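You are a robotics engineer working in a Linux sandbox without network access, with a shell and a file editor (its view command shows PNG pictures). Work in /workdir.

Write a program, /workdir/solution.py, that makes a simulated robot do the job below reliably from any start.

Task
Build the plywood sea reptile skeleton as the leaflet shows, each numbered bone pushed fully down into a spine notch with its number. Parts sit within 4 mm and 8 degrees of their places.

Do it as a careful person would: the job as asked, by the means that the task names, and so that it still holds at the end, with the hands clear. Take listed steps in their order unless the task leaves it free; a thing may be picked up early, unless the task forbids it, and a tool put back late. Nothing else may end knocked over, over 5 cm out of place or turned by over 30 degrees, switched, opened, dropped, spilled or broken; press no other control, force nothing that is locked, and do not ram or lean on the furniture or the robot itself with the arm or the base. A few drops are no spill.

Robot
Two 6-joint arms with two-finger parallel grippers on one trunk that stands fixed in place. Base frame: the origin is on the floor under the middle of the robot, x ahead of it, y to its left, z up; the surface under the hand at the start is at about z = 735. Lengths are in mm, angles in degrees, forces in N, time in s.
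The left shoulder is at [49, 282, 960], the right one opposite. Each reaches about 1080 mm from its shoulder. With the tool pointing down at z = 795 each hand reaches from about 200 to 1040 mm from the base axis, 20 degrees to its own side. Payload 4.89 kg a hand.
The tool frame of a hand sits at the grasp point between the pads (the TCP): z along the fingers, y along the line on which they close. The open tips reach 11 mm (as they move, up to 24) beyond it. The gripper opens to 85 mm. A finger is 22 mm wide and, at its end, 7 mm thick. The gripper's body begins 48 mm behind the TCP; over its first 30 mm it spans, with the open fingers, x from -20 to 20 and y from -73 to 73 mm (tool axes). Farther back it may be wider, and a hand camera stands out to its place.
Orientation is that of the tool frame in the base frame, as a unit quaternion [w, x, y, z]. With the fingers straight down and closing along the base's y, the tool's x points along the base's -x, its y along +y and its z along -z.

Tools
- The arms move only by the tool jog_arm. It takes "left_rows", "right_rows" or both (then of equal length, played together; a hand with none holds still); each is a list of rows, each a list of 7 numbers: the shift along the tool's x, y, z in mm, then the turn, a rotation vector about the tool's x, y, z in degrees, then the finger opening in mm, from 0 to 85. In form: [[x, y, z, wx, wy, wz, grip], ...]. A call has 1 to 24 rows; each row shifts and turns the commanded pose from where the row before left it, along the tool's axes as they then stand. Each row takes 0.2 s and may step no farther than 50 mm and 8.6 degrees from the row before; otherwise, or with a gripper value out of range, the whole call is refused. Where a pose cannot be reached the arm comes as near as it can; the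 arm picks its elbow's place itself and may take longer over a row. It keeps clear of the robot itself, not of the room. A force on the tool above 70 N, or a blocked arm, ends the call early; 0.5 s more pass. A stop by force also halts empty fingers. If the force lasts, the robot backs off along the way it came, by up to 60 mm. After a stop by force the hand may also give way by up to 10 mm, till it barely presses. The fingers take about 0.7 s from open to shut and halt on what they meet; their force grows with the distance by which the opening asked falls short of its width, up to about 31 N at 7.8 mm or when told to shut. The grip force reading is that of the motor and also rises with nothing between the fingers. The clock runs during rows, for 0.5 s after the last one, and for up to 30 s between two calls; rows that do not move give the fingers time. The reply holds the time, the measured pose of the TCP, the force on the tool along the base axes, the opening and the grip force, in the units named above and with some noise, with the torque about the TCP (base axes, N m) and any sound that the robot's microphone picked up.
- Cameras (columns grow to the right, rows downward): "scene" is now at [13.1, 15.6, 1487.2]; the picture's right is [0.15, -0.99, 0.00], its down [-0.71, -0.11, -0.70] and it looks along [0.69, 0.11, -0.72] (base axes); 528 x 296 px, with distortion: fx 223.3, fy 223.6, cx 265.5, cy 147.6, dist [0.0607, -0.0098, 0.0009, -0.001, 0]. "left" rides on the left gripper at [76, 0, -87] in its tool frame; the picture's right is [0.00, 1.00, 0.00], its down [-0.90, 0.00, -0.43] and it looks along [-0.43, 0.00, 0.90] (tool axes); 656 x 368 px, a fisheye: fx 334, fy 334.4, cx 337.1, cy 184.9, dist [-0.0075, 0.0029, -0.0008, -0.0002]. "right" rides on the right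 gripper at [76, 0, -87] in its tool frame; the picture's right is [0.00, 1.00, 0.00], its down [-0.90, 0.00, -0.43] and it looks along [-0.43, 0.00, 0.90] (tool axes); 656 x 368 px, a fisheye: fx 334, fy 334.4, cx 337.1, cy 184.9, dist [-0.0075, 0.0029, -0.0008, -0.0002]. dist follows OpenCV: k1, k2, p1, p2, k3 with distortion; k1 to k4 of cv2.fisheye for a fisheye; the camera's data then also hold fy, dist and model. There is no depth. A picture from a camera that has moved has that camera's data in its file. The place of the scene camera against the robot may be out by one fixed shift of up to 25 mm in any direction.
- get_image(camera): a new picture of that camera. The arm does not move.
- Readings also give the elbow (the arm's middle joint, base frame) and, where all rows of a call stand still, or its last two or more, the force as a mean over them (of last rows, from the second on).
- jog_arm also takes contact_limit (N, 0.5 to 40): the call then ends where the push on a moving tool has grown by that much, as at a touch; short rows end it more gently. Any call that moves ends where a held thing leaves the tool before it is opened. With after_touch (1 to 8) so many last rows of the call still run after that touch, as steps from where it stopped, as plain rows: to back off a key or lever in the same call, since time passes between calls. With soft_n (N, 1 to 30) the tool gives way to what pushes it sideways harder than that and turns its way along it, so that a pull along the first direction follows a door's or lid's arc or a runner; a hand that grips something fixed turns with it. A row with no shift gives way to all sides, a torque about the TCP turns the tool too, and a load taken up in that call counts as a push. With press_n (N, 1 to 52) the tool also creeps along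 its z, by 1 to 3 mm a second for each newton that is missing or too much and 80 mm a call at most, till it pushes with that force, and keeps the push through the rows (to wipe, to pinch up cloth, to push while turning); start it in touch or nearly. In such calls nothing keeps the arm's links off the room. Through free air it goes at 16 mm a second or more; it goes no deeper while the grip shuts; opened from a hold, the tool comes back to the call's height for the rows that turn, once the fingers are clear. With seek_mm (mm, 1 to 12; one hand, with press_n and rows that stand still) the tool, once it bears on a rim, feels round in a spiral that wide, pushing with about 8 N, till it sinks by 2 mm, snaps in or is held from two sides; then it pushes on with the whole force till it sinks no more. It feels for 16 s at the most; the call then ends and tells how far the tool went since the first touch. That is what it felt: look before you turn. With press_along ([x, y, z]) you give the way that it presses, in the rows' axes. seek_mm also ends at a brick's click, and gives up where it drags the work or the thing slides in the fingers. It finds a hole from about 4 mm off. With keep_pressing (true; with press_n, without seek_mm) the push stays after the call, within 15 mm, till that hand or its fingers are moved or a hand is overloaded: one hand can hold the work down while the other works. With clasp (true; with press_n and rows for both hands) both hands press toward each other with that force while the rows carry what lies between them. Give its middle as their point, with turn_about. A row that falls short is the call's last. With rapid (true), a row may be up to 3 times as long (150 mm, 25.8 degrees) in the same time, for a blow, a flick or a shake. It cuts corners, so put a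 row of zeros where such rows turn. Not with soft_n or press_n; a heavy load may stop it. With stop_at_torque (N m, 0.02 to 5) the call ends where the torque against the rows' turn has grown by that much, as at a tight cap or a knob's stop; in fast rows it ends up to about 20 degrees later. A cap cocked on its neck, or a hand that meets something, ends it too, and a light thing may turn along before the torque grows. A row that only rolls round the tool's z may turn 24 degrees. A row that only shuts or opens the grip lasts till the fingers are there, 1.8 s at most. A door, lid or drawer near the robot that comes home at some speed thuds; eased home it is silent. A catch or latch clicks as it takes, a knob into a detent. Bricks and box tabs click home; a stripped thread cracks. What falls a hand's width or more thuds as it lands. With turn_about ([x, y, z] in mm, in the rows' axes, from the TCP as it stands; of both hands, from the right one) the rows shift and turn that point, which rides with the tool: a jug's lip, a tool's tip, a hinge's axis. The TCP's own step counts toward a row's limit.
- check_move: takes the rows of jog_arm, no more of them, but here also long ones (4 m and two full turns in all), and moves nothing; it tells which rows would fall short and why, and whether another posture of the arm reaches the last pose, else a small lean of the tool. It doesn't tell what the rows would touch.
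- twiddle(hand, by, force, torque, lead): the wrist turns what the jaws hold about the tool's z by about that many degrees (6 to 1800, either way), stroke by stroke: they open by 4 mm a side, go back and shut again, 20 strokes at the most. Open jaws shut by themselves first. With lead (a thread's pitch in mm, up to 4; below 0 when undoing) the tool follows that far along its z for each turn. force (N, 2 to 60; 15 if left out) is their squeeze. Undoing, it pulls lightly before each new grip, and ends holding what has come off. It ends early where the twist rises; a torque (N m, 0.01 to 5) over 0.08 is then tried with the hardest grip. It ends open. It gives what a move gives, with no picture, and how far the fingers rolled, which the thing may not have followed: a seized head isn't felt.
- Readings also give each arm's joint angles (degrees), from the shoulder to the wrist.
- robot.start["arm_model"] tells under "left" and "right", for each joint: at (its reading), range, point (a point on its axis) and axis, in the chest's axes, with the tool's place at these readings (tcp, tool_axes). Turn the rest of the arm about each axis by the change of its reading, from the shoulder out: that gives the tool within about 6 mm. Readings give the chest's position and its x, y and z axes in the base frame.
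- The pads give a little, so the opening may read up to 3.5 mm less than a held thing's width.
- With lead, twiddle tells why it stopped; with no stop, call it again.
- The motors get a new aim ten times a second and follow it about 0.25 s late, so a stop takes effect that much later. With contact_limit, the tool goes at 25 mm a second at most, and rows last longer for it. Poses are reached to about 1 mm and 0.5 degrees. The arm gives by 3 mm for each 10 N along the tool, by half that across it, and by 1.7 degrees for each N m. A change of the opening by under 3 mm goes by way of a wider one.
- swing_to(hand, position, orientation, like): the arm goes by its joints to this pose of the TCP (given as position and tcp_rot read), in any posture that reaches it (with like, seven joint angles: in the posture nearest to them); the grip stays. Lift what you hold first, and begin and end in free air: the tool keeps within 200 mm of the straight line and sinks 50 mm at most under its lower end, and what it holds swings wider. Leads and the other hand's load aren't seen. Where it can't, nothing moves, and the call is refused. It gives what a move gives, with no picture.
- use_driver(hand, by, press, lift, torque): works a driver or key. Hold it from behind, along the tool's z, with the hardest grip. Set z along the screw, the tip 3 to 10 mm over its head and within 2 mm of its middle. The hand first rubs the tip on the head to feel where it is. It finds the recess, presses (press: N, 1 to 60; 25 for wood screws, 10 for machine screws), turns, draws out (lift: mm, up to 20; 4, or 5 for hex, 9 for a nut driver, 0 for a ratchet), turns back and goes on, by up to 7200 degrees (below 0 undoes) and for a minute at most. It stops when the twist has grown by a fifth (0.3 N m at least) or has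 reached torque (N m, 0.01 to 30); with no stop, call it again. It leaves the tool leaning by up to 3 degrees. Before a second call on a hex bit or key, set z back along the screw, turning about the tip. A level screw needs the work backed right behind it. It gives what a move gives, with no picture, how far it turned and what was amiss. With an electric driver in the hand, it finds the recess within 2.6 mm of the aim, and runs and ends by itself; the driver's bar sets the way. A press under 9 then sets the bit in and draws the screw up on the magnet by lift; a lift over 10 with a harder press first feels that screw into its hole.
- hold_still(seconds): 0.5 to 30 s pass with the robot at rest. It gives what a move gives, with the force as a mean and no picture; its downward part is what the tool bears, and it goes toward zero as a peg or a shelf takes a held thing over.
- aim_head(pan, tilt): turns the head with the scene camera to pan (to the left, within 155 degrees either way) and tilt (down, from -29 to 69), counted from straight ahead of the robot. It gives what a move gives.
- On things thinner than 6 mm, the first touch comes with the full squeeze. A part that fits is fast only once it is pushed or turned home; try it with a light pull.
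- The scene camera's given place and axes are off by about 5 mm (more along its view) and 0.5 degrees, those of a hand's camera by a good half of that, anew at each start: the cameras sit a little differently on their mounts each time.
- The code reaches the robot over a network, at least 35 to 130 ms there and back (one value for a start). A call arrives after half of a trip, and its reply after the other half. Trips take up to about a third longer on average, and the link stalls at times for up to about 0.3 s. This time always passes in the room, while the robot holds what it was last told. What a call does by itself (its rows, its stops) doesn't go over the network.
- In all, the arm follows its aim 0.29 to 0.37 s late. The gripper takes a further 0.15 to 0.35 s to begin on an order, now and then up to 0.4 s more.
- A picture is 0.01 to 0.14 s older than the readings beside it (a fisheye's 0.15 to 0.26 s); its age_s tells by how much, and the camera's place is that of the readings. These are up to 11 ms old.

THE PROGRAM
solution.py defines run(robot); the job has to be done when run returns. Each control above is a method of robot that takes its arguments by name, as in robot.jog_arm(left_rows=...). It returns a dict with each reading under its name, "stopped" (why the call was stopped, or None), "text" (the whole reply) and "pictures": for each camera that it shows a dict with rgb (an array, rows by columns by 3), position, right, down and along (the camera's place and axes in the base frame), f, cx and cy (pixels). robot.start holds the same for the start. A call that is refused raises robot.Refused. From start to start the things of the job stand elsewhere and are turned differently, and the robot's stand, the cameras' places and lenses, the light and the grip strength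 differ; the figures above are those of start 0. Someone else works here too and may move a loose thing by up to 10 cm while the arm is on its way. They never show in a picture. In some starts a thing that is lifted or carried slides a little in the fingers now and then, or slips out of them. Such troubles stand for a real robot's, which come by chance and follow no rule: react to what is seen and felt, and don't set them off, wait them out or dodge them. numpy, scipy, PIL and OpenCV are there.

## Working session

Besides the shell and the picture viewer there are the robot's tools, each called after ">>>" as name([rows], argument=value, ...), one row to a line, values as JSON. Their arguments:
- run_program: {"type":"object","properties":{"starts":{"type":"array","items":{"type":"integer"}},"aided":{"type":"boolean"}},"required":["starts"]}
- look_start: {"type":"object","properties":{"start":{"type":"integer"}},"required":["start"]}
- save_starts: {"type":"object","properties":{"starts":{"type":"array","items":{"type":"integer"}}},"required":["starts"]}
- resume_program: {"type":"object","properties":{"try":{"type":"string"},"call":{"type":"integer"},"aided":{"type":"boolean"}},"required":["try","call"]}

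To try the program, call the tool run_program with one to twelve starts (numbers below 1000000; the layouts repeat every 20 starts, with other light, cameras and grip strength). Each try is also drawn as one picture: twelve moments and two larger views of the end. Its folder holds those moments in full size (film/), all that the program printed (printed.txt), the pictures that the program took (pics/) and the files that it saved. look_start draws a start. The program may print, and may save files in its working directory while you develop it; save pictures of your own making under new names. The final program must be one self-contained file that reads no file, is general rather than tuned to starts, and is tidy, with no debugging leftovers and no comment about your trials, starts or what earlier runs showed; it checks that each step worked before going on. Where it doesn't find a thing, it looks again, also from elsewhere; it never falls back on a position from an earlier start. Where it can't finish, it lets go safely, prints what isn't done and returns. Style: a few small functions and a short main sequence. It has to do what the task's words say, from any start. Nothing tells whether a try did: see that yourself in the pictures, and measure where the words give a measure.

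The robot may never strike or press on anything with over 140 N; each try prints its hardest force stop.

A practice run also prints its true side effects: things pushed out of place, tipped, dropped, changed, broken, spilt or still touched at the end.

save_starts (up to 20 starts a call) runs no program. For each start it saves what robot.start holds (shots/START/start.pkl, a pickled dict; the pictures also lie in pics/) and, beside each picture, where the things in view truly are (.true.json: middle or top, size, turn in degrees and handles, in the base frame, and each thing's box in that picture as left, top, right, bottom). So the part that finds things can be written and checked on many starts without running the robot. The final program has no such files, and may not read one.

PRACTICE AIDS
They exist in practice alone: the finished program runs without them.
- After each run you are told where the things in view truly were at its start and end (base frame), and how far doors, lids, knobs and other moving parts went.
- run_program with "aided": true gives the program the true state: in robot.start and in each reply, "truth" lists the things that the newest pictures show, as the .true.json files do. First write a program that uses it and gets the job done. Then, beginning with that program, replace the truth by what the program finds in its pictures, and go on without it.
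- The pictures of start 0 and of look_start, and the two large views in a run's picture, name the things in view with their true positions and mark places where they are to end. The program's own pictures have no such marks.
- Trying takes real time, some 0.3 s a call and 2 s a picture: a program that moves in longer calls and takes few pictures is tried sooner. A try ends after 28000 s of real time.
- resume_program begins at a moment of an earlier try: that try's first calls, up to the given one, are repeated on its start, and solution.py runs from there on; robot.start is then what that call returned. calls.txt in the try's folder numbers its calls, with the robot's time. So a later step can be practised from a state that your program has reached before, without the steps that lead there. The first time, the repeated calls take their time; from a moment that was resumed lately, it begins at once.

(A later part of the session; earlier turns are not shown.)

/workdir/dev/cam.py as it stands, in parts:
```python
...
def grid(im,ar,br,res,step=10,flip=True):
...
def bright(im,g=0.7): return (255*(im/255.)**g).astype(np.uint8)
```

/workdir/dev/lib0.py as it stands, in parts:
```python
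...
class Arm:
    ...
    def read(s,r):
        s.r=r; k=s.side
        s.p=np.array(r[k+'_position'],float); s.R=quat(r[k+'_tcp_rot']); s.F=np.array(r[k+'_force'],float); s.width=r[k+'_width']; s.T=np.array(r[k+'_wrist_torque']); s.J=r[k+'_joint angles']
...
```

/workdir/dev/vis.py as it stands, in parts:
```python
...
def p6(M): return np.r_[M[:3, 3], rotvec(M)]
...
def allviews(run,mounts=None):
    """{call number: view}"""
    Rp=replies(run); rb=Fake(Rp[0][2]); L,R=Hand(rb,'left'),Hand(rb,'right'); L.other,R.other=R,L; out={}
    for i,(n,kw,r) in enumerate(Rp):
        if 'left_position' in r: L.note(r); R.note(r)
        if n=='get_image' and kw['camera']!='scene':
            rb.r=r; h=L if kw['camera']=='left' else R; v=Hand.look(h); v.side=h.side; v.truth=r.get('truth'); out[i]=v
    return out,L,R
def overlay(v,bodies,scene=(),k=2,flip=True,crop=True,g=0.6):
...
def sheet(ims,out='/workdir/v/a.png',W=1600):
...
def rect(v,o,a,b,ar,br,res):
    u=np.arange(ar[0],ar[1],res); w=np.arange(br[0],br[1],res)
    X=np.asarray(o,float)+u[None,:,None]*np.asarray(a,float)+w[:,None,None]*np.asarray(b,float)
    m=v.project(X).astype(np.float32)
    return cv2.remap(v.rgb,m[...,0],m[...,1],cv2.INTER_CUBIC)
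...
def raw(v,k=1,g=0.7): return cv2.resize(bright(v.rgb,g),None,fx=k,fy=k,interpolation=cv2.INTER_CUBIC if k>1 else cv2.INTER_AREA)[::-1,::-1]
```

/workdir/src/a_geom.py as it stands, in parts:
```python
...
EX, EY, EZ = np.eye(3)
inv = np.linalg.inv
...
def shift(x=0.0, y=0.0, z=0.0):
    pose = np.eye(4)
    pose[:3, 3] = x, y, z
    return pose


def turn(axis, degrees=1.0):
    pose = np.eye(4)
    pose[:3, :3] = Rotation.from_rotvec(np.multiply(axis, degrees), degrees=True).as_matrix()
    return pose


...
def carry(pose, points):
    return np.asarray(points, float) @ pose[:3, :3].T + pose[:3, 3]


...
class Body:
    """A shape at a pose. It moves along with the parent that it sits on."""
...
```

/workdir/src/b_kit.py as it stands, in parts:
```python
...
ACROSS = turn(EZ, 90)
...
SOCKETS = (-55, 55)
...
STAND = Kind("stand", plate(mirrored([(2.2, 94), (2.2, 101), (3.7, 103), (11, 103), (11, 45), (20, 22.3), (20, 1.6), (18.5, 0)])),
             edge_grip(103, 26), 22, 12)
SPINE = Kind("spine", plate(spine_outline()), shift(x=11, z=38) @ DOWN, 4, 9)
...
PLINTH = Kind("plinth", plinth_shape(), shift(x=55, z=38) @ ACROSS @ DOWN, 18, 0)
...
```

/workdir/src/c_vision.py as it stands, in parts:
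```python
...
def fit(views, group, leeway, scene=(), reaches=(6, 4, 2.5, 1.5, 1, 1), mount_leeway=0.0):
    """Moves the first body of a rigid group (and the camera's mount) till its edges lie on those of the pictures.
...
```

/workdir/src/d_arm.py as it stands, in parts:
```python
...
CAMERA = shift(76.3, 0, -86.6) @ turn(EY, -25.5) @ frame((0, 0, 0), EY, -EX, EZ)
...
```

>>> run_program(starts=[3,9,27,38], aided=true)

```text
start 3: the program ran to its end; ended at 879 s after 702 calls; force stops 0; side effects: sk skull is still touched; picture: runs/009_start3/film.png
truly, at the start (base frame, mm): dark plinth middle [618.0, -9.0, 756.0], turned -127.0 degrees; forked stand middle [744.0, 261.0, 795.0], turned -90.0 degrees; forked stand middle [743.0, 346.0, 795.0], turned -90.0 degrees; long spine middle [746.0, -33.0, 788.0], turned -90.0 degrees; neck bone middle [498.0, -341.0, 765.0], turned -90.0 degrees; neck bone middle [493.0, 344.0, 765.0], turned -90.0 degrees; neck bone middle [554.0, 249.0, 765.0], turned -90.0 degrees; flipper pair middle [678.0, 300.0, 778.0], turned -90.0 degrees; flipper pair middle [613.0, 300.0, 778.0], turned -90.0 degrees; smallest rib middle [559.0, -431.0, 775.0], turned -90.0 degrees; smallest rib middle [553.0, 344.0, 775.0], turned -90.0 degrees; small rib middle [623.0, -330.0, 779.0], turned -90.0 degrees; small rib middle [689.0, -425.0, 779.0], turned -90.0 degrees; large rib middle [624.0, -425.0, 784.0], turned -90.0 degrees; large rib middle [748.0, -319.0, 784.0], turned -90.0 degrees; largest rib middle [688.0, -315.0, 788.0], turned -90.0 degrees
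truly, at the end (base frame, mm): dark plinth middle [547.0, -36.0, 756.0], turned -89.0 degrees; forked stand middle [547.0, -43.0, 775.0], turned -179.0 degrees; forked stand middle [547.0, -18.0, 771.0], turned -179.0 degrees; long spine middle [546.0, 62.0, 810.0], turned -89.0 degrees; neck bone middle [546.0, 77.0, 802.0], turned 1.0 degrees; neck bone middle [537.0, 109.0, 802.0], turned -175.0 degrees; neck bone middle [506.0, 134.0, 758.0], turned -39.0 degrees; flipper pair middle [545.0, 150.0, 772.0], turned -179.0 degrees; flipper pair middle [549.0, -134.0, 838.0], turned -179.0 degrees; smallest rib middle [547.0, -13.0, 809.0], turned 1.0 degrees; smallest rib middle [545.0, 165.0, 772.0], turned -179.0 degrees; small rib middle [546.0, 63.0, 811.0], turned 1.0 degrees; small rib middle [547.0, -20.0, 818.0], turned 1.0 degrees; large rib middle [546.0, 84.0, 781.0], turned 1.0 degrees; large rib middle [547.0, 28.0, 796.0], turned 1.0 degrees; largest rib middle [546.0, 60.0, 785.0], turned 1.0 degrees

start 9: the program ran to its end; ended at 849 s after 704 calls; force stops 0; side effects: none; picture: runs/009_start9/film.png
truly, at the start (base frame, mm): dark plinth middle [455.0, -13.0, 756.0], turned 68.0 degrees; forked stand middle [715.0, 421.0, 795.0], turned -88.0 degrees; forked stand middle [712.0, 506.0, 795.0], turned -88.0 degrees; long spine middle [726.0, 127.0, 788.0], turned -88.0 degrees; neck bone middle [487.0, -187.0, 765.0], turned -88.0 degrees; neck bone middle [462.0, 497.0, 765.0], turned -88.0 degrees; neck bone middle [526.0, 404.0, 765.0], turned -88.0 degrees; flipper pair middle [649.0, 459.0, 778.0], turned -88.0 degrees; flipper pair middle [584.0, 456.0, 778.0], turned -88.0 degrees; smallest rib middle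 [551.0, -275.0, 775.0], turned -88.0 degrees; smallest rib middle [522.0, 499.0, 775.0], turned -88.0 degrees; small rib middle [612.0, -173.0, 779.0], turned -88.0 degrees; small rib middle [680.0, -265.0, 779.0], turned -88.0 degrees; large rib middle [615.0, -268.0, 784.0], turned -88.0 degrees; large rib middle [736.0, -158.0, 784.0], turned -88.0 degrees; largest rib middle [676.0, -156.0, 788.0], turned -88.0 degrees
truly, at the end (base frame, mm): dark plinth middle [528.0, 121.0, 756.0], turned 93.0 degrees; forked stand middle [539.0, 64.0, 811.0], turned -177.0 degrees; forked stand middle [525.0, 176.0, 808.0], turned -177.0 degrees; long spine middle [474.0, 112.0, 759.0], turned -67.0 degrees; neck bone middle [483.0, 272.0, 746.0], turned 95.0 degrees; neck bone middle [531.0, 243.0, 754.0], turned 179.0 degrees; neck bone middle [528.0, 309.0, 746.0], turned 169.0 degrees; flipper pair middle [520.0, 214.0, 785.0], turned -178.0 degrees; flipper pair middle [533.0, 32.0, 788.0], turned -179.0 degrees; smallest rib middle [516.0, 20.0, 767.0], turned -14.0 degrees; smallest rib middle [523.0, 189.0, 788.0], turned -178.0 degrees; small rib middle [523.0, 135.0, 781.0], turned -1.0 degrees; small rib middle [531.0, 73.0, 792.0], turned 1.0 degrees; large rib middle [530.0, 117.0, 787.0], turned 2.0 degrees; large rib middle [530.0, 84.0, 795.0], turned 2.0 degrees; largest rib middle [528.0, 98.0, 795.0], turned 1.0 degrees

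start 27: the program ran to its end; ended at 894 s after 720 calls; force stops 0; side effects: sk bone2a on the floor; picture: runs/009_start27/film.png
truly, at the start (base frame, mm): dark plinth middle [438.0, -74.0, 753.0], turned 71.0 degrees; forked stand middle [781.0, 226.0, 795.0], turned -89.0 degrees; forked stand middle [780.0, 311.0, 795.0], turned -89.0 degrees; long spine middle [785.0, -68.0, 788.0], turned -89.0 degrees; neck bone middle [539.0, -377.0, 765.0], turned -89.0 degrees; neck bone middle [530.0, 308.0, 765.0], turned -89.0 degrees; neck bone middle [591.0, 214.0, 765.0], turned -89.0 degrees; flipper pair middle [716.0, 266.0, 778.0], turned -89.0 degrees; flipper pair middle [651.0, 265.0, 778.0], turned -89.0 degrees; smallest rib middle [601.0, -466.0, 775.0], turned -89.0 degrees; smallest rib middle [590.0, 309.0, 775.0], turned -89.0 degrees; small rib middle [664.0, -365.0, 779.0], turned -89.0 degrees; small rib middle [731.0, -459.0, 779.0], turned -89.0 degrees; large rib middle [666.0, -460.0, 784.0], turned -89.0 degrees; large rib middle [789.0, -353.0, 784.0], turned -89.0 degrees; largest rib middle [729.0, -349.0, 788.0], turned -89.0 degrees
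truly, at the end (base frame, mm): dark plinth middle [579.0, -73.0, 756.0], turned 92.0 degrees; forked stand middle [648.0, 92.0, 746.0], turned -159.0 degrees; forked stand middle [487.0, -11.0, 751.0], turned -76.0 degrees; long spine middle [340.0, -30.0, 751.0], turned -117.0 degrees; neck bone middle [585.0, 28.0, 762.0], turned 80.0 degrees; neck bone middle [645.0, 77.0, 761.0], turned 3.0 degrees; neck bone middle [592.0, 102.0, 759.0], turned 16.0 degrees; flipper pair middle [576.0, -198.0, 756.0], turned 180.0 degrees; smallest rib middle [561.0, -175.0, 763.0], turned -140.0 degrees; smallest rib middle [551.0, 13.0, 759.0], turned -37.0 degrees; small rib middle [734.0, -287.0, 769.0], turned 143.0 degrees; small rib middle [521.0, -132.0, 762.0], turned -126.0 degrees; large rib middle [561.0, -85.0, 763.0], turned -147.0 degrees; large rib middle [261.0, -132.0, 765.0], turned 147.0 degrees; largest rib middle [323.0, -46.0, 758.0], turned 148.0 degrees; tail bone middle [601.0, -191.0, 761.0], turned -44.0 degrees

start 38: the program ran to its end; ended at 858 s after 704 calls; force stops 0; side effects: none; picture: runs/009_start38/film.png
truly, at the start (base frame, mm): dark plinth middle [678.0, 35.0, 756.0], turned 75.0 degrees; forked stand middle [786.0, 299.0, 795.0], turned -90.0 degrees; forked stand middle [787.0, 384.0, 795.0], turned -90.0 degrees; long spine middle [786.0, 5.0, 788.0], turned -90.0 degrees; neck bone middle [536.0, -301.0, 765.0], turned -90.0 degrees; neck bone middle [537.0, 384.0, 765.0], turned -90.0 degrees; neck bone middle [596.0, 289.0, 765.0], turned -90.0 degrees; flipper pair middle [721.0, 339.0, 778.0], turned -90.0 degrees; flipper pair middle [656.0, 339.0, 778.0], turned -90.0 degrees; smallest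 rib middle [596.0, -391.0, 775.0], turned -90.0 degrees; smallest rib middle [597.0, 384.0, 775.0], turned -90.0 degrees; small rib middle [661.0, -291.0, 779.0], turned -90.0 degrees; small rib middle [726.0, -386.0, 779.0], turned -90.0 degrees; large rib middle [661.0, -386.0, 784.0], turned -90.0 degrees; large rib middle [786.0, -281.0, 784.0], turned -90.0 degrees; largest rib middle [726.0, -276.0, 788.0], turned -90.0 degrees
truly, at the end (base frame, mm): dark plinth middle [584.0, 7.0, 756.0], turned 90.0 degrees; forked stand middle [584.0, 0.0, 766.0], turned -180.0 degrees; forked stand middle [584.0, 122.0, 759.0], turned 180.0 degrees; long spine middle [583.0, -57.0, 820.0], turned -91.0 degrees; neck bone middle [586.0, 117.0, 829.0], turned -1.0 degrees; neck bone middle [587.0, 145.0, 845.0], turned 179.0 degrees; neck bone middle [586.0, 200.0, 746.0], turned -179.0 degrees; flipper pair middle [586.0, 89.0, 809.0], turned 179.0 degrees; flipper pair middle [583.0, -88.0, 804.0], turned 179.0 degrees; smallest rib middle [659.0, -37.0, 754.0], turned -95.0 degrees; smallest rib middle [586.0, 76.0, 800.0], turned 179.0 degrees; small rib middle [585.0, 51.0, 792.0], turned -3.0 degrees; small rib middle [584.0, -23.0, 792.0], turned -1.0 degrees; large rib middle [583.0, -64.0, 797.0], turned -1.0 degrees; large rib middle [582.0, -110.0, 795.0], turned -1.0 degrees; largest rib middle [583.0, -58.0, 801.0], turned -2.0 degrees
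```

```bash
cd /workdir && cut -c1-420 runs/009_start3/log.txt | head -44; echo; grep -A3 "take dark\|take plinth" runs/009_start*/log.txt | cut -c1-160
```

```text
[  4     4] tray 0.5511191 [745. -40. 744.   0.   0.   0.]
[  4     4] 0.5015746481498505 [746.31 -33.64 745.49  -0.18  -0.64   0.01]
[ 23    39] left 0.6070622693921969 [746.34 -33.12 743.69  -0.05  -0.24   0.32] [-0.07  1.29  1.87 -0.14  0.1  -0.29]
[ 42    77] right 0.6972352011033418 [745.39 -33.23 744.17   0.02   0.09   0.57] [-0.43 -1.17 -4.91  0.27  0.02 -0.03]
[ 43    87] plinth 0.7880266371902733 [618.03 -10.04 742.21  -0.06   0.08  52.7 ]
[ 44    87] {'stopped': None, 'text': 'every row is in reach', 'every row is in reach': '', 'pictures': {}}
[ 45    87] {'stopped': None, 'text': 'left hand would fall short: row 1 (row 1: joint 3 at its end (1 is at the shoulder); short by 438.0 mm and 0.0 degrees; no clear posture reaches the last pose from here)', 'left hand would fall short': 'row 1 (row 1: joint 3 at its end (1 is at the shoulder); short by 438.0 mm and 0.0 degrees; no clear posture reaches the last pose from here)', 'pictures': {}}
[ 46    87] {'stopped': None, 'text': 'left hand would fall short: row 1, 2 (row 1: joint 6 at its end (1 is at the shoulder); short by 1.0 mm and 15.0 degrees; another posture of the arm reaches the last pose)', 'left hand would fall short': 'row 1, 2 (row 1: joint 6 at its end (1 is at the shoulder); short by 1.0 mm and 15.0 degrees; another posture of the arm reaches the last pose)', 'pictures': {}}
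[ 47    87] {'stopped': None, 'text': 'left hand would fall short: row 1 (row 1: joint 3 at its end (1 is at the shoulder); short by 29.0 mm and 0.0 degrees; no clear posture reaches the last pose from here; it does with the tool turned by [-30.0, 0.0, 0.0] degrees about the base axes)', 'left hand would fall short': 'row 1 (row 1: joint 3 at its end (1 is at the shoulder); short by 29.0 mm and 0.0 degrees; no clear 
[ 49    93] take plinth 0.76 [0.77 0.08 0.65 0.58 0.15 0.  ]
[ 53    99]  w 18.4 None [-0.2 -0.6 -4.2]
[ 54   100] lift6 [-0.2  0.6 -3.4]
[ 56   102] lift31 [ 0.1 -0.5 -3.3] 18.4
[ 57   102] 0.6609888468608426 [ 0.59  1.27 -0.36 -0.01 -0.32 -0.04]
[ 65   115] plinth 0.7920652503761954 [-199.37    0.47   -1.69    0.37    0.41   90.01]
[ 67   119] take stand 0.74 [-0.14 -0.91 -0.16 -0.15  0.13 -0.28]
[ 71   126]  w 22.2 None [ 0.4  0.2 -0.3]
[ 76   133] insert stand 0.7 [-0.51 -1.08 -0.15 -0.03 -0.07  0.36] 0.69 [ 0.25  0.4  -2.62  0.94  0.18  0.16]
[ 81   139]   touch [-0.53 -0.51  7.02 -0.08  0.44  0.01] True
[ 93   150]    5.6:0.0 4.6:0.2 4.0:0.4 1.9:-0.3 1.3:0.9 0.3:0.8 -0.2:2.3 -0.2:4.7 -0.2:6.5 -0.4:10.1 -0.5:13.0 -0.6:14.6 [-3.8  0.8 14.6]
[ 95   151]    pull -0.4 [ 1.1 -0.6  0.5]
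[ 96   152]    again -0.4
[ 99   155]    seen 0.65 [-0.36  0.46  1.09  0.48 -0.54 -0.14]
[101   160] take stand 0.79 [ 0.19 -1.12 -0.13 -0.21  0.11 -0.08]
[105   166]  w 21.9 None [ 0.6  0.1 -0.6]
[110   172] insert stand 0.69 [-0.68  0.17  0.82 -0.06 -0.11 -0.46] 0.62 [ 0.38 -1.44 -0.98 -0.16  0.17 -0.23]
[115   178]   touch [ 0.03 -0.01  9.3  -0.24  0.4   0.09] True
[129   191]    8.9:1.5 7.6:0.4 7.1:0.6 4.8:1.3 3.9:0.0 2.9:1.0 1.0:-0.2 1.1:-0.8 -0.1:0.3 -0.3:4.5 -0.4:6.5 -0.5:9.5 -0.5:11.7 -0.6:14.4 [-2.9  2.1 14.4]
[131   192]    pull -0.0 [ 1.5 -0.2 -0.9]
[132   194]    again -0.4
[135   196]    seen 0.62 [-0.08  0.65 -1.02  0.36 -0.39 -0.1 ]
[137   199] take spine 0.75 [-0.08 -1.62 -0.01 -0.57  0.08 -0.16]
[141   205]  w 3.8 None [-0.1  0.  -0.1]
[146   210] insert spine 0.66 [ 1.21 -0.9  -0.24 -0.04 -0.03  0.53] 0.78 [ 0.19 -0.74 -0.93 -0.07 -0.12  0.03]
[151   216]   touch [-0.86  0.6   2.73  0.52 -0.01  0.14] True
[163   227]    1.6:-0.2 0.7:0.0 -0.5:0.2 -1.2:0.2 -1.7:3.4 -1.9:4.9 -3.5:6.6 -4.1:5.7 -4.3:8.9 -4.3:10.7 -4.4:12.6 -4.5:14.7 [-1.   0.3 14.7]
[165   228]    pull -4.2 [ 0.3 -0.7  2.6]
[166   230]    again -4.1
[169   232]    seen 0.8 [ 1.69  1.47 -3.13  0.59 -1.41 -0.32]
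[173   239] spine 0.6649299537287879 [ -2.19   1.98 103.29  -0.74  -3.15  -0.32]
[176   247] take rib 5 0.0 [ 0.  0.  0. -0.  0. -0.]
[180   253]  w 15.1 None [-0.1  0.4 -1.2]
[185   260] insert rib 5 0.0 [ 0.  0.  0.  0. -0. -0.] 0.0 [-0. -0.  0.  0. -0. -0.]
[190   268]   touch [-0.3  -0.4  -0.83 -0.14 -0.17 -0.13] True

runs/009_start27/log.txt:[ 49    90] take plinth 0.45 [ 0.28  0.08 -0.31  0.36  1.55 -0.14]
runs/009_start27/log.txt-[ 53    95]  w 18.7 stopped in row 1 (left hand): the force on the tool changed by as much as was asked; the commanded pose now lies on
runs/009_start27/log.txt-[ 54    96] lift6 [ 0.6 -0.6 -4.2]
runs/009_start27/log.txt-[ 56    98] lift31 [-0.3  0.2 -3.4] 18.7
--
runs/009_start3/log.txt:[ 49    93] take plinth 0.76 [0.77 0.08 0.65 0.58 0.15 0.  ]
runs/009_start3/log.txt-[ 53    99]  w 18.4 None [-0.2 -0.6 -4.2]
runs/009_start3/log.txt-[ 54   100] lift6 [-0.2  0.6 -3.4]
runs/009_start3/log.txt-[ 56   102] lift31 [ 0.1 -0.5 -3.3] 18.4
--
runs/009_start38/log.txt:[ 49    91] take plinth 0.0 [ 0.  0.  0. -0.  0.  0.]
runs/009_start38/log.txt-[ 53    97]  w 18.4 None [-0.6  0.2 -3.3]
runs/009_start38/log.txt-[ 54    98] lift6 [-0.7  0.3 -3.8]
runs/009_start38/log.txt-[ 56   100] lift31 [ 0.  -0.6 -3.9] 18.4
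--
runs/009_start9/log.txt:[ 49    90] take plinth 0.69 [ 1.72 -1.3   0.78  1.11 -0.05  0.47]
runs/009_start9/log.txt-[ 53    96]  w 18.5 None [ 0.   0.3 -3.5]
runs/009_start9/log.txt-[ 54    97] lift6 [-0.2 -0.6 -3. ]
runs/009_start9/log.txt-[ 56    98] lift31 [-0.8  1.  -3.4] 18.5
```

```bash
cd /workdir && for s in 9 38; do grep -A26 "take stand" runs/009_start$s/log.txt | head -27 | grep -v " w \|again\|take" | cut -c1-260; done; cat > dev/t11.py <<'E'
exec(open('/workdir/dev/vis.py').read())
V,L,R=allviews('009_start3'); print([k for k in V if k<200])
sheet([raw(V[k]) for k in (76,99,146,164,171,173)],W=1312)
E
python3 dev/t11.py
```

```text
[ 76   128] insert stand 0.7 [ 1.06 -0.69 -0.   -0.01 -0.04  0.25] 0.64 [-0.38  1.14 -0.16  0.65 -0.01 -0.1 ]
[ 81   134]   touch [ 0.77 -0.93  8.96 -0.17  0.04 -0.36] True
[ 94   145]    9.2:1.1 7.8:1.8 7.2:4.5 4.8:-0.2 2.8:-0.2 1.9:0.7 0.3:1.4 0.1:2.8 -0.0:4.4 -0.0:5.9 -0.0:9.6 -0.1:10.7 -0.1:15.4 [-4.9  0.7 15.4]
[ 96   146]    pull 0.4 [-2.1 -1.4 -2.3]
[100   151]    seen 0.67 [ 0.31  0.24  0.7   0.44 -0.64  0.11]
[111   168] insert stand 0.68 [-1.24  0.64 -0.35  0.03  0.07 -0.17] 0.63 [ 0.44  0.53 -1.2   0.09 -0.58 -0.27]
[116   174]   touch [-0.76  0.44 10.11 -0.16  0.08 -0.11] True
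[129   185]    9.2:0.2 8.7:0.6 7.7:0.4 5.7:-0.3 4.7:-0.4 4.1:-0.4 3.0:1.2 1.9:1.0 0.8:5.2 0.8:6.0 0.7:8.4 0.7:12.4 0.6:14.1 [-0.7  1.4 14.1]
[131   186]    pull 1.5 [ 1.4 -0.4 -2.5]
[135   190]    seen 0.61 [-0.45  0.76 -0.26  0.55 -0.56 -0.11]
[146   204] insert spine 0.65 [ 0.7  -1.84 -0.44 -0.05  0.    0.23] 0.69 [-1.88  0.49 -1.92  0.22  0.35 -0.02]
[151   210]   touch [-0.45 -1.28  3.54 -0.38  0.14 -0.01] True
[156   214]    3.5:3.3 3.4:4.6 3.4:9.2 3.2:12.0 3.2:14.4 [-0.6 -0.2 14.4]
[158   215]    pull 4.4 [-0.3  0.4 -0.6]
[162   219]    seen 0.45 [ 0.08 -0.88  1.15 -0.71 -0.15 -0.72]
[166   226] spine 0.16179078164930513 [  2.4    1.26 110.98   0.37   0.55  -1.07]
[ 76   128] insert stand 0.0 [0. 0. 0. 0. 0. 0.] 0.0 [-0. -0. -0. -0.  0. -0.]
[ 81   134]   touch [ 0.26 -0.17 11.09 -0.1  -0.37 -0.32] True
[ 87   139]    11.0:3.2 11.0:4.7 10.9:6.7 10.9:10.4 10.9:13.4 10.8:15.5 [-1.6  1.8 15.5]
[ 89   140]    pull 11.6 [0.4 0.2 0.4]
[ 93   144]    seen 0.0 [0. 0. 0. 0. 0. 0.]
[104   161] insert stand 0.0 [0. 0. 0. 0. 0. 0.] 0.0 [ 0.  0.  0. -0. -0.  0.]
[109   166]   touch [-0.1   0.62 10.94  0.06  0.12  0.01] True
[123   179]    11.0:1.3 11.0:6.1 8.2:3.2 5.0:-1.3 4.0:0.2 1.7:-0.1 1.3:-0.3 1.2:2.2 1.2:4.7 1.0:5.2 1.1:8.0 0.8:8.9 0.8:12.1 0.8:14.1 [-4.6 -0.1 14.1]
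[125   180]    pull 1.0 [-2.5 -0.3  0. ]
[129   184]    seen 0.0 [0. 0. 0. 0. 0. 0.]
[140   197] insert spine 0.0 [0. 0. 0. 0. 0. 0.] 0.0 [-0.  0. -0. -0.  0.  0.]
[145   203]   touch [ 1.01  0.62 -2.93 -0.13  0.02  0.01] False
[161   218]    -4.9:-0.8 -4.9:-1.1 -6.9:0.4 -7.9:0.7 -7.8:2.0 -8.0:4.8 -9.3:4.9 -11.8:4.1 -12.7:4.8 -14.3:5.1 -14.5:5.4 -15.4:5.4 -16.3:5.6 -17.0:6.1 -17.9:6.1 -19.4:5.7 [-1.4 -0.5  5.7]
[163   219]    pull -18.5 [-0.1  0.  -0.6]
[167   223]    seen 0.0 [0. 0. 0. 0. 0. 0.]
[171   230] spine 0.0 [  0.   0. 107.   0.   0.   0.]
[2, 4, 7, 9, 11, 13, 15, 17, 19, 21, 23, 26, 28, 30, 32, 34, 36, 38, 40, 42, 49, 57, 63, 65, 67, 76, 94, 99, 101, 110, 130, 135, 137, 146, 164, 169, 171, 173, 176, 185, 199]
```

View /workdir/v/a.png

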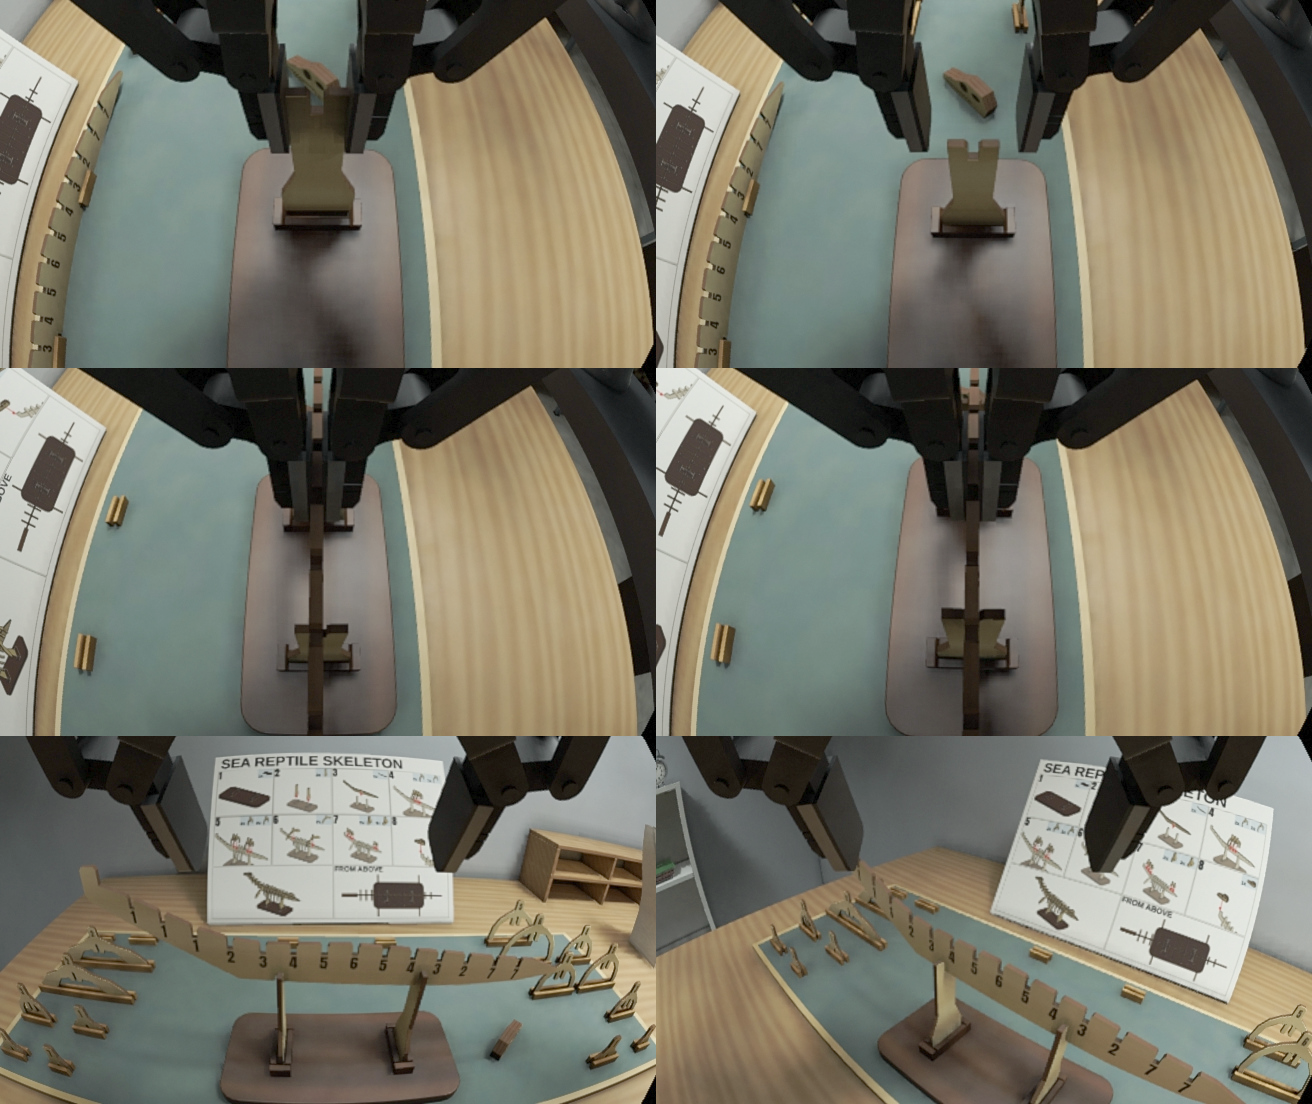

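```bash
cd /workdir && cat > dev/t11.py <<'E'
exec(open('/workdir/dev/vis.py').read())
V,L,R=allviews('009_start3')
def crop(v,x0,y0,x1,y1,k=5,g=0.5): return cv2.resize(bright(v.rgb,g)[::-1,::-1][y0:y1,x0:x1],None,fx=k,fy=k,interpolation=cv2.INTER_CUBIC)
ims=[crop(V[49],250,130,390,240,4),crop(V[57],250,100,390,210,4),crop(V[99],260,170,380,260,4),crop(V[171],250,230,450,350,4),crop(V[173],210,220,440,368,3)]
sheet(ims,W=1600)
E
python3 dev/t11.py; ls runs/00[345]_start16/ runs/002_start1
```

```text
runs/002_start1:
pics

runs/003_start16/:
calls.txt
film
film.png
pics
printed.txt
solution.py

runs/004_start16/:
calls.txt
film
film.png
lf0.pkl
lf1.pkl
lf2.pkl
lf3.pkl
lf4.pkl
lf5.pkl
lf6.pkl
pics
printed.txt
solution.py

runs/005_start16/:
calls.txt
film
film.png
l0.pkl
l1.pkl
l2.pkl
l3.pkl
l4.pkl
pics
pl0.pkl
pl1.pkl
pl2.pkl
pl3.pkl
pl4.pkl
pl5.pkl
printed.txt
r0.pkl
r1.pkl
r2.pkl
r3.pkl
r4.pkl
r5.pkl
solution.py
sp0.pkl
sp1.pkl
sp2.pkl
sp3.pkl
sp4.pkl
sp5.pkl
```

View /workdir/v/a.png

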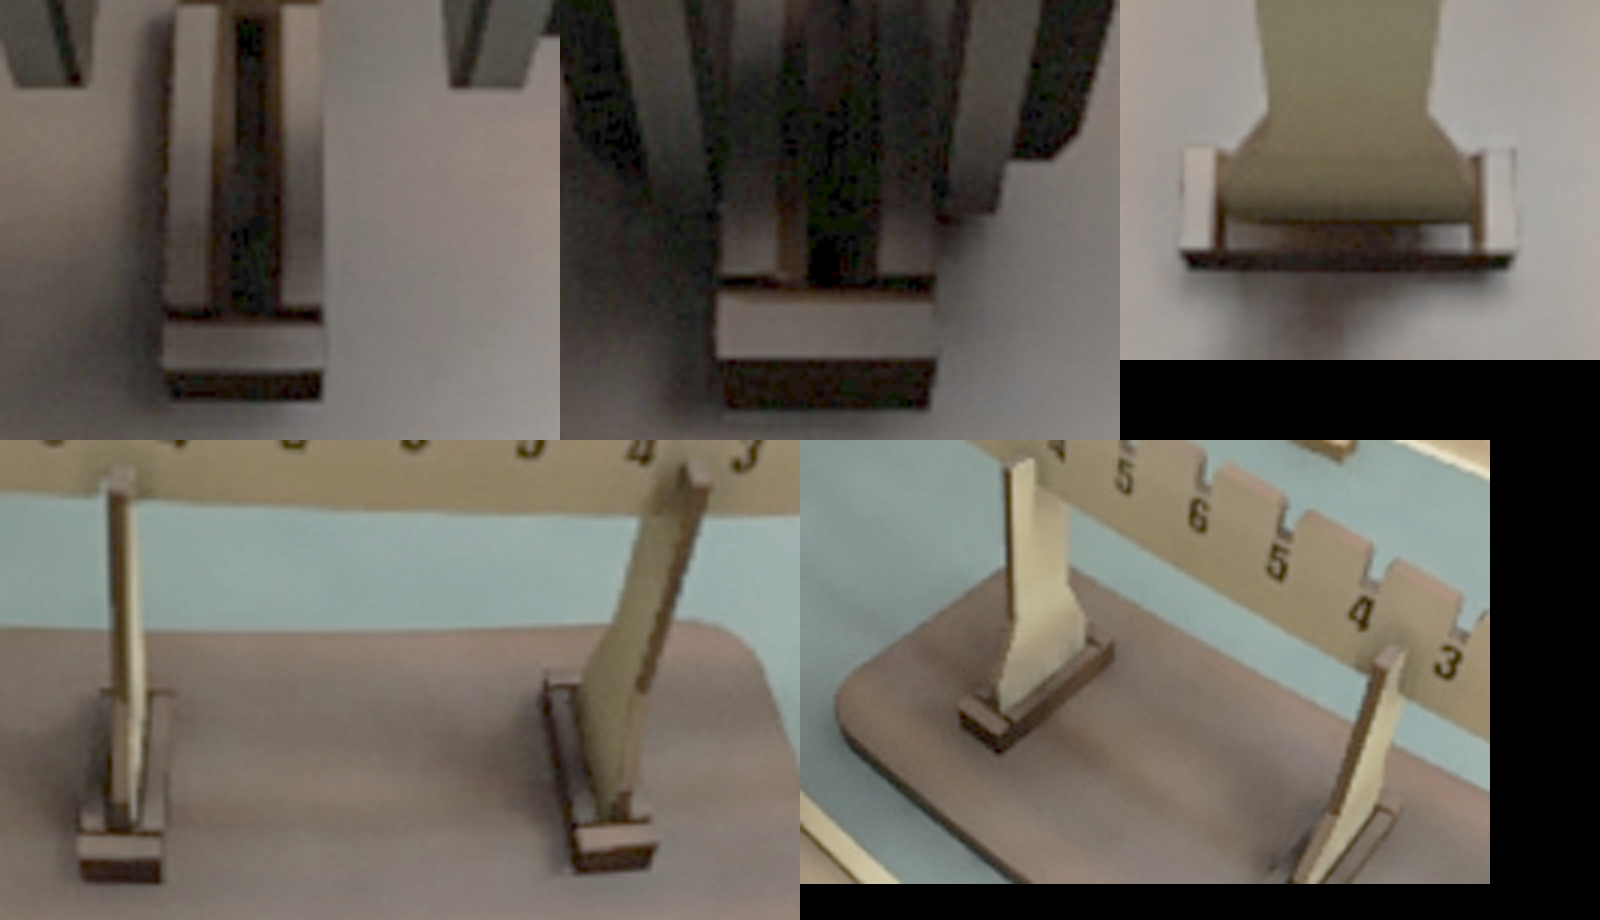

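```bash
cd /workdir && cat > dev/t11.py <<'E'
exec(open('/workdir/dev/vis.py').read())
V,L,R=allviews('009_start3'); L.mount[0]=CAMERA@shift(-.07,1.29,1.87)@turn(np.array([-.14,.1,-.29]))
ims=[]
sp=Body(SPINE.shape,shift(546.5,-38,743+103.3)@turn(EZ,90.5)@turn(EY,-3.1))
print(fit([V[171],V[173]],[sp],[5,5,5,3,3,2]),p6(sp.pose))
def face(v,M): return grid(bright(rect(v,carry(M,(0,2,0)),-M[:3,0],M[:3,2],(-110,110),(-12,40),0.14),0.55),(-110,110),(-12,40),0.14,step=10)
for k in (171,173): ims.append(face(V[k],sp.pose))
V2,L2,R2=allviews('009_start9')
sp=Body(SPINE.shape,shift(746,-40,744)@turn(EZ,90.5)); print(fit([V[15],V[17],V[9]],[sp],[5,5,5,3,3,2]),p6(sp.pose))
ims.append(face(V[15],sp.pose))
sheet(ims,W=1600)
E
python3 dev/t11.py
```

```text
0.662135872803823 [546.73 -37.29 846.49   2.43  -2.88  90.68]
0.7147622814062814 [745.69 -38.89 744.     0.02  -0.25  90.51]
```

View /workdir/v/a.png

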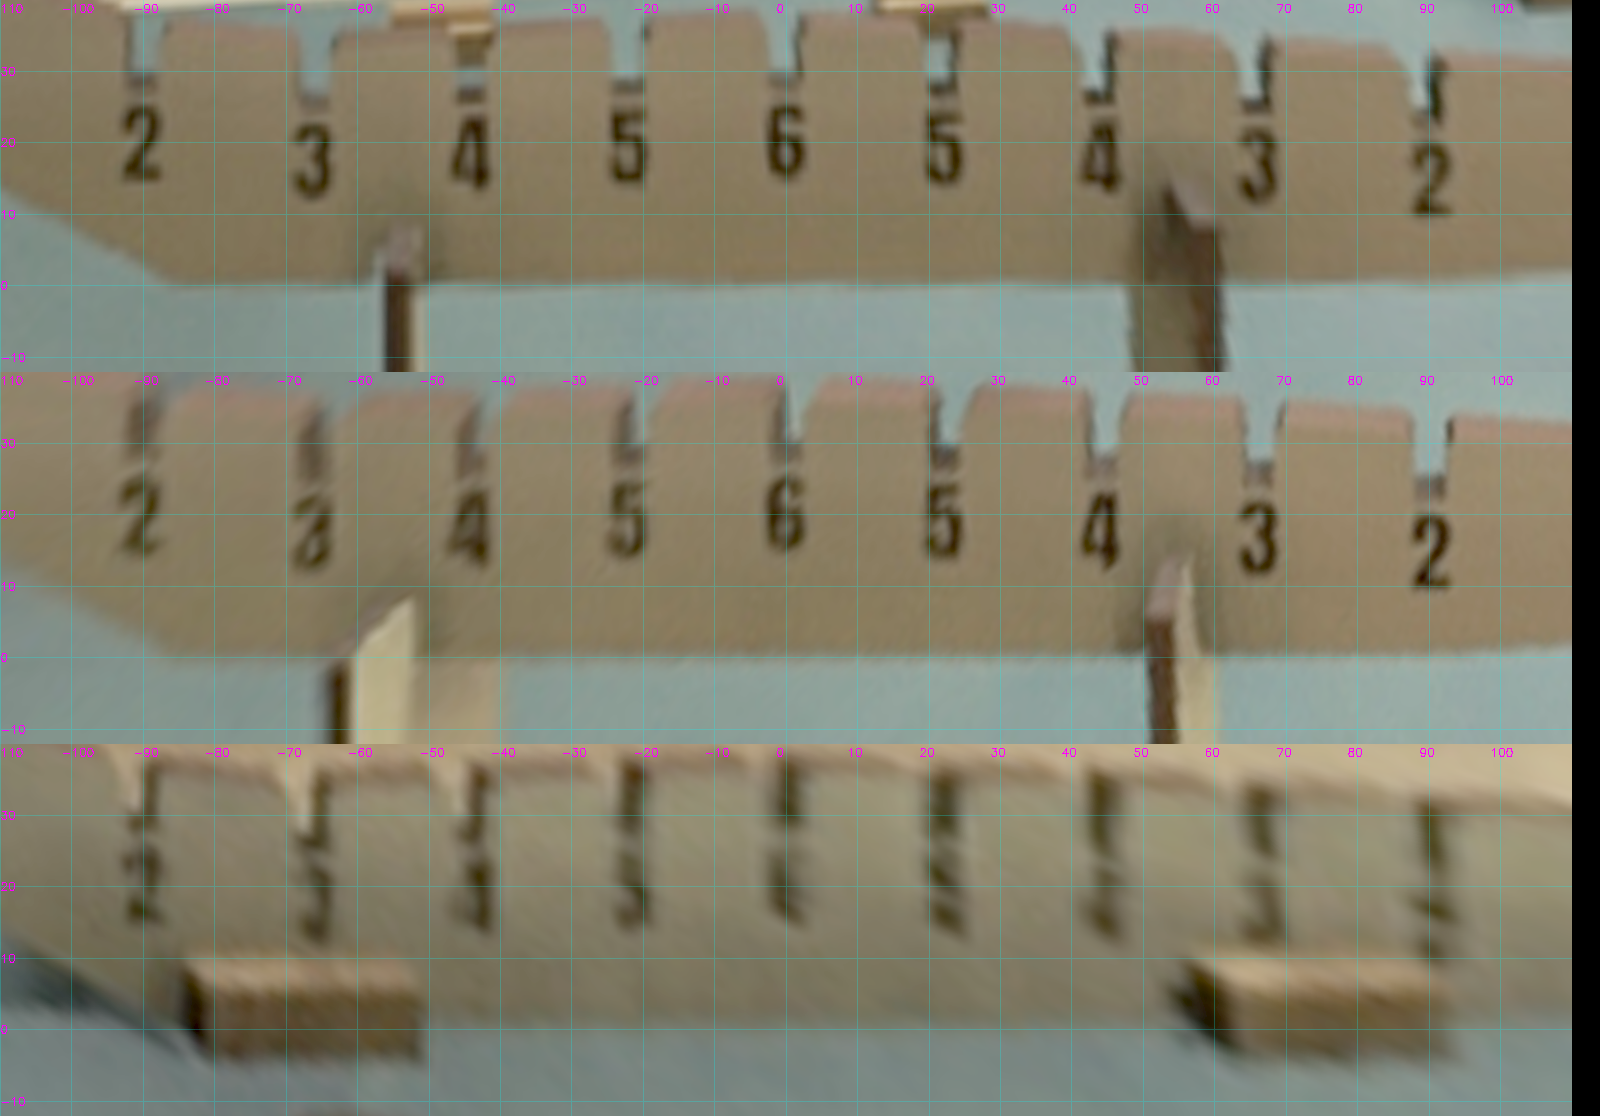

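```bash
cd /workdir && cat > dev/t11.py <<'E'
exec(open('/workdir/dev/vis.py').read())
V,L,R=allviews('009_start3'); L.mount[0]=CAMERA@shift(-.07,1.29,1.87)@turn(np.array([-.14,.1,-.29]))
U=[V[171],V[173]]
pl=Body(PLINTH.shape,shift(546.5,-36,744)@turn(EZ,90.7)); print(fit(U,[pl],[5,5,3,1,1,2]),p6(pl.pose))
sp=Body(SPINE.shape,shift(0,0,103.3)@turn(EY,-3.1),pl); print(fit(U,[sp],[5,5,5,3,3,2]),p6(sp.local))
S=[Body(STAND.shape,shift(x,0,13)@ACROSS,pl) for x in SOCKETS]
for s in S: print(fit(U,[s],[1,1,2,5,2,2],[pl,sp],reaches=(12,8,5,3,2,1,1)),p6(s.local@inv(ACROSS)))
sheet([overlay(v,[pl,sp]+S,k=3) for v in U])
E
python3 dev/t11.py
```

```text
0.702518545146286 [546.71 -34.64 742.25   0.27   0.16  90.67]
0.6629868479892361 [ -2.51   0.51 104.24  -0.57  -3.3    0.04]
0.7989094568520769 [-55.18   0.4   14.05   0.25  -1.51  -0.12]
0.8085568399508062 [55.49 -0.02 14.63 -0.51 -2.96 -0.9 ]
```

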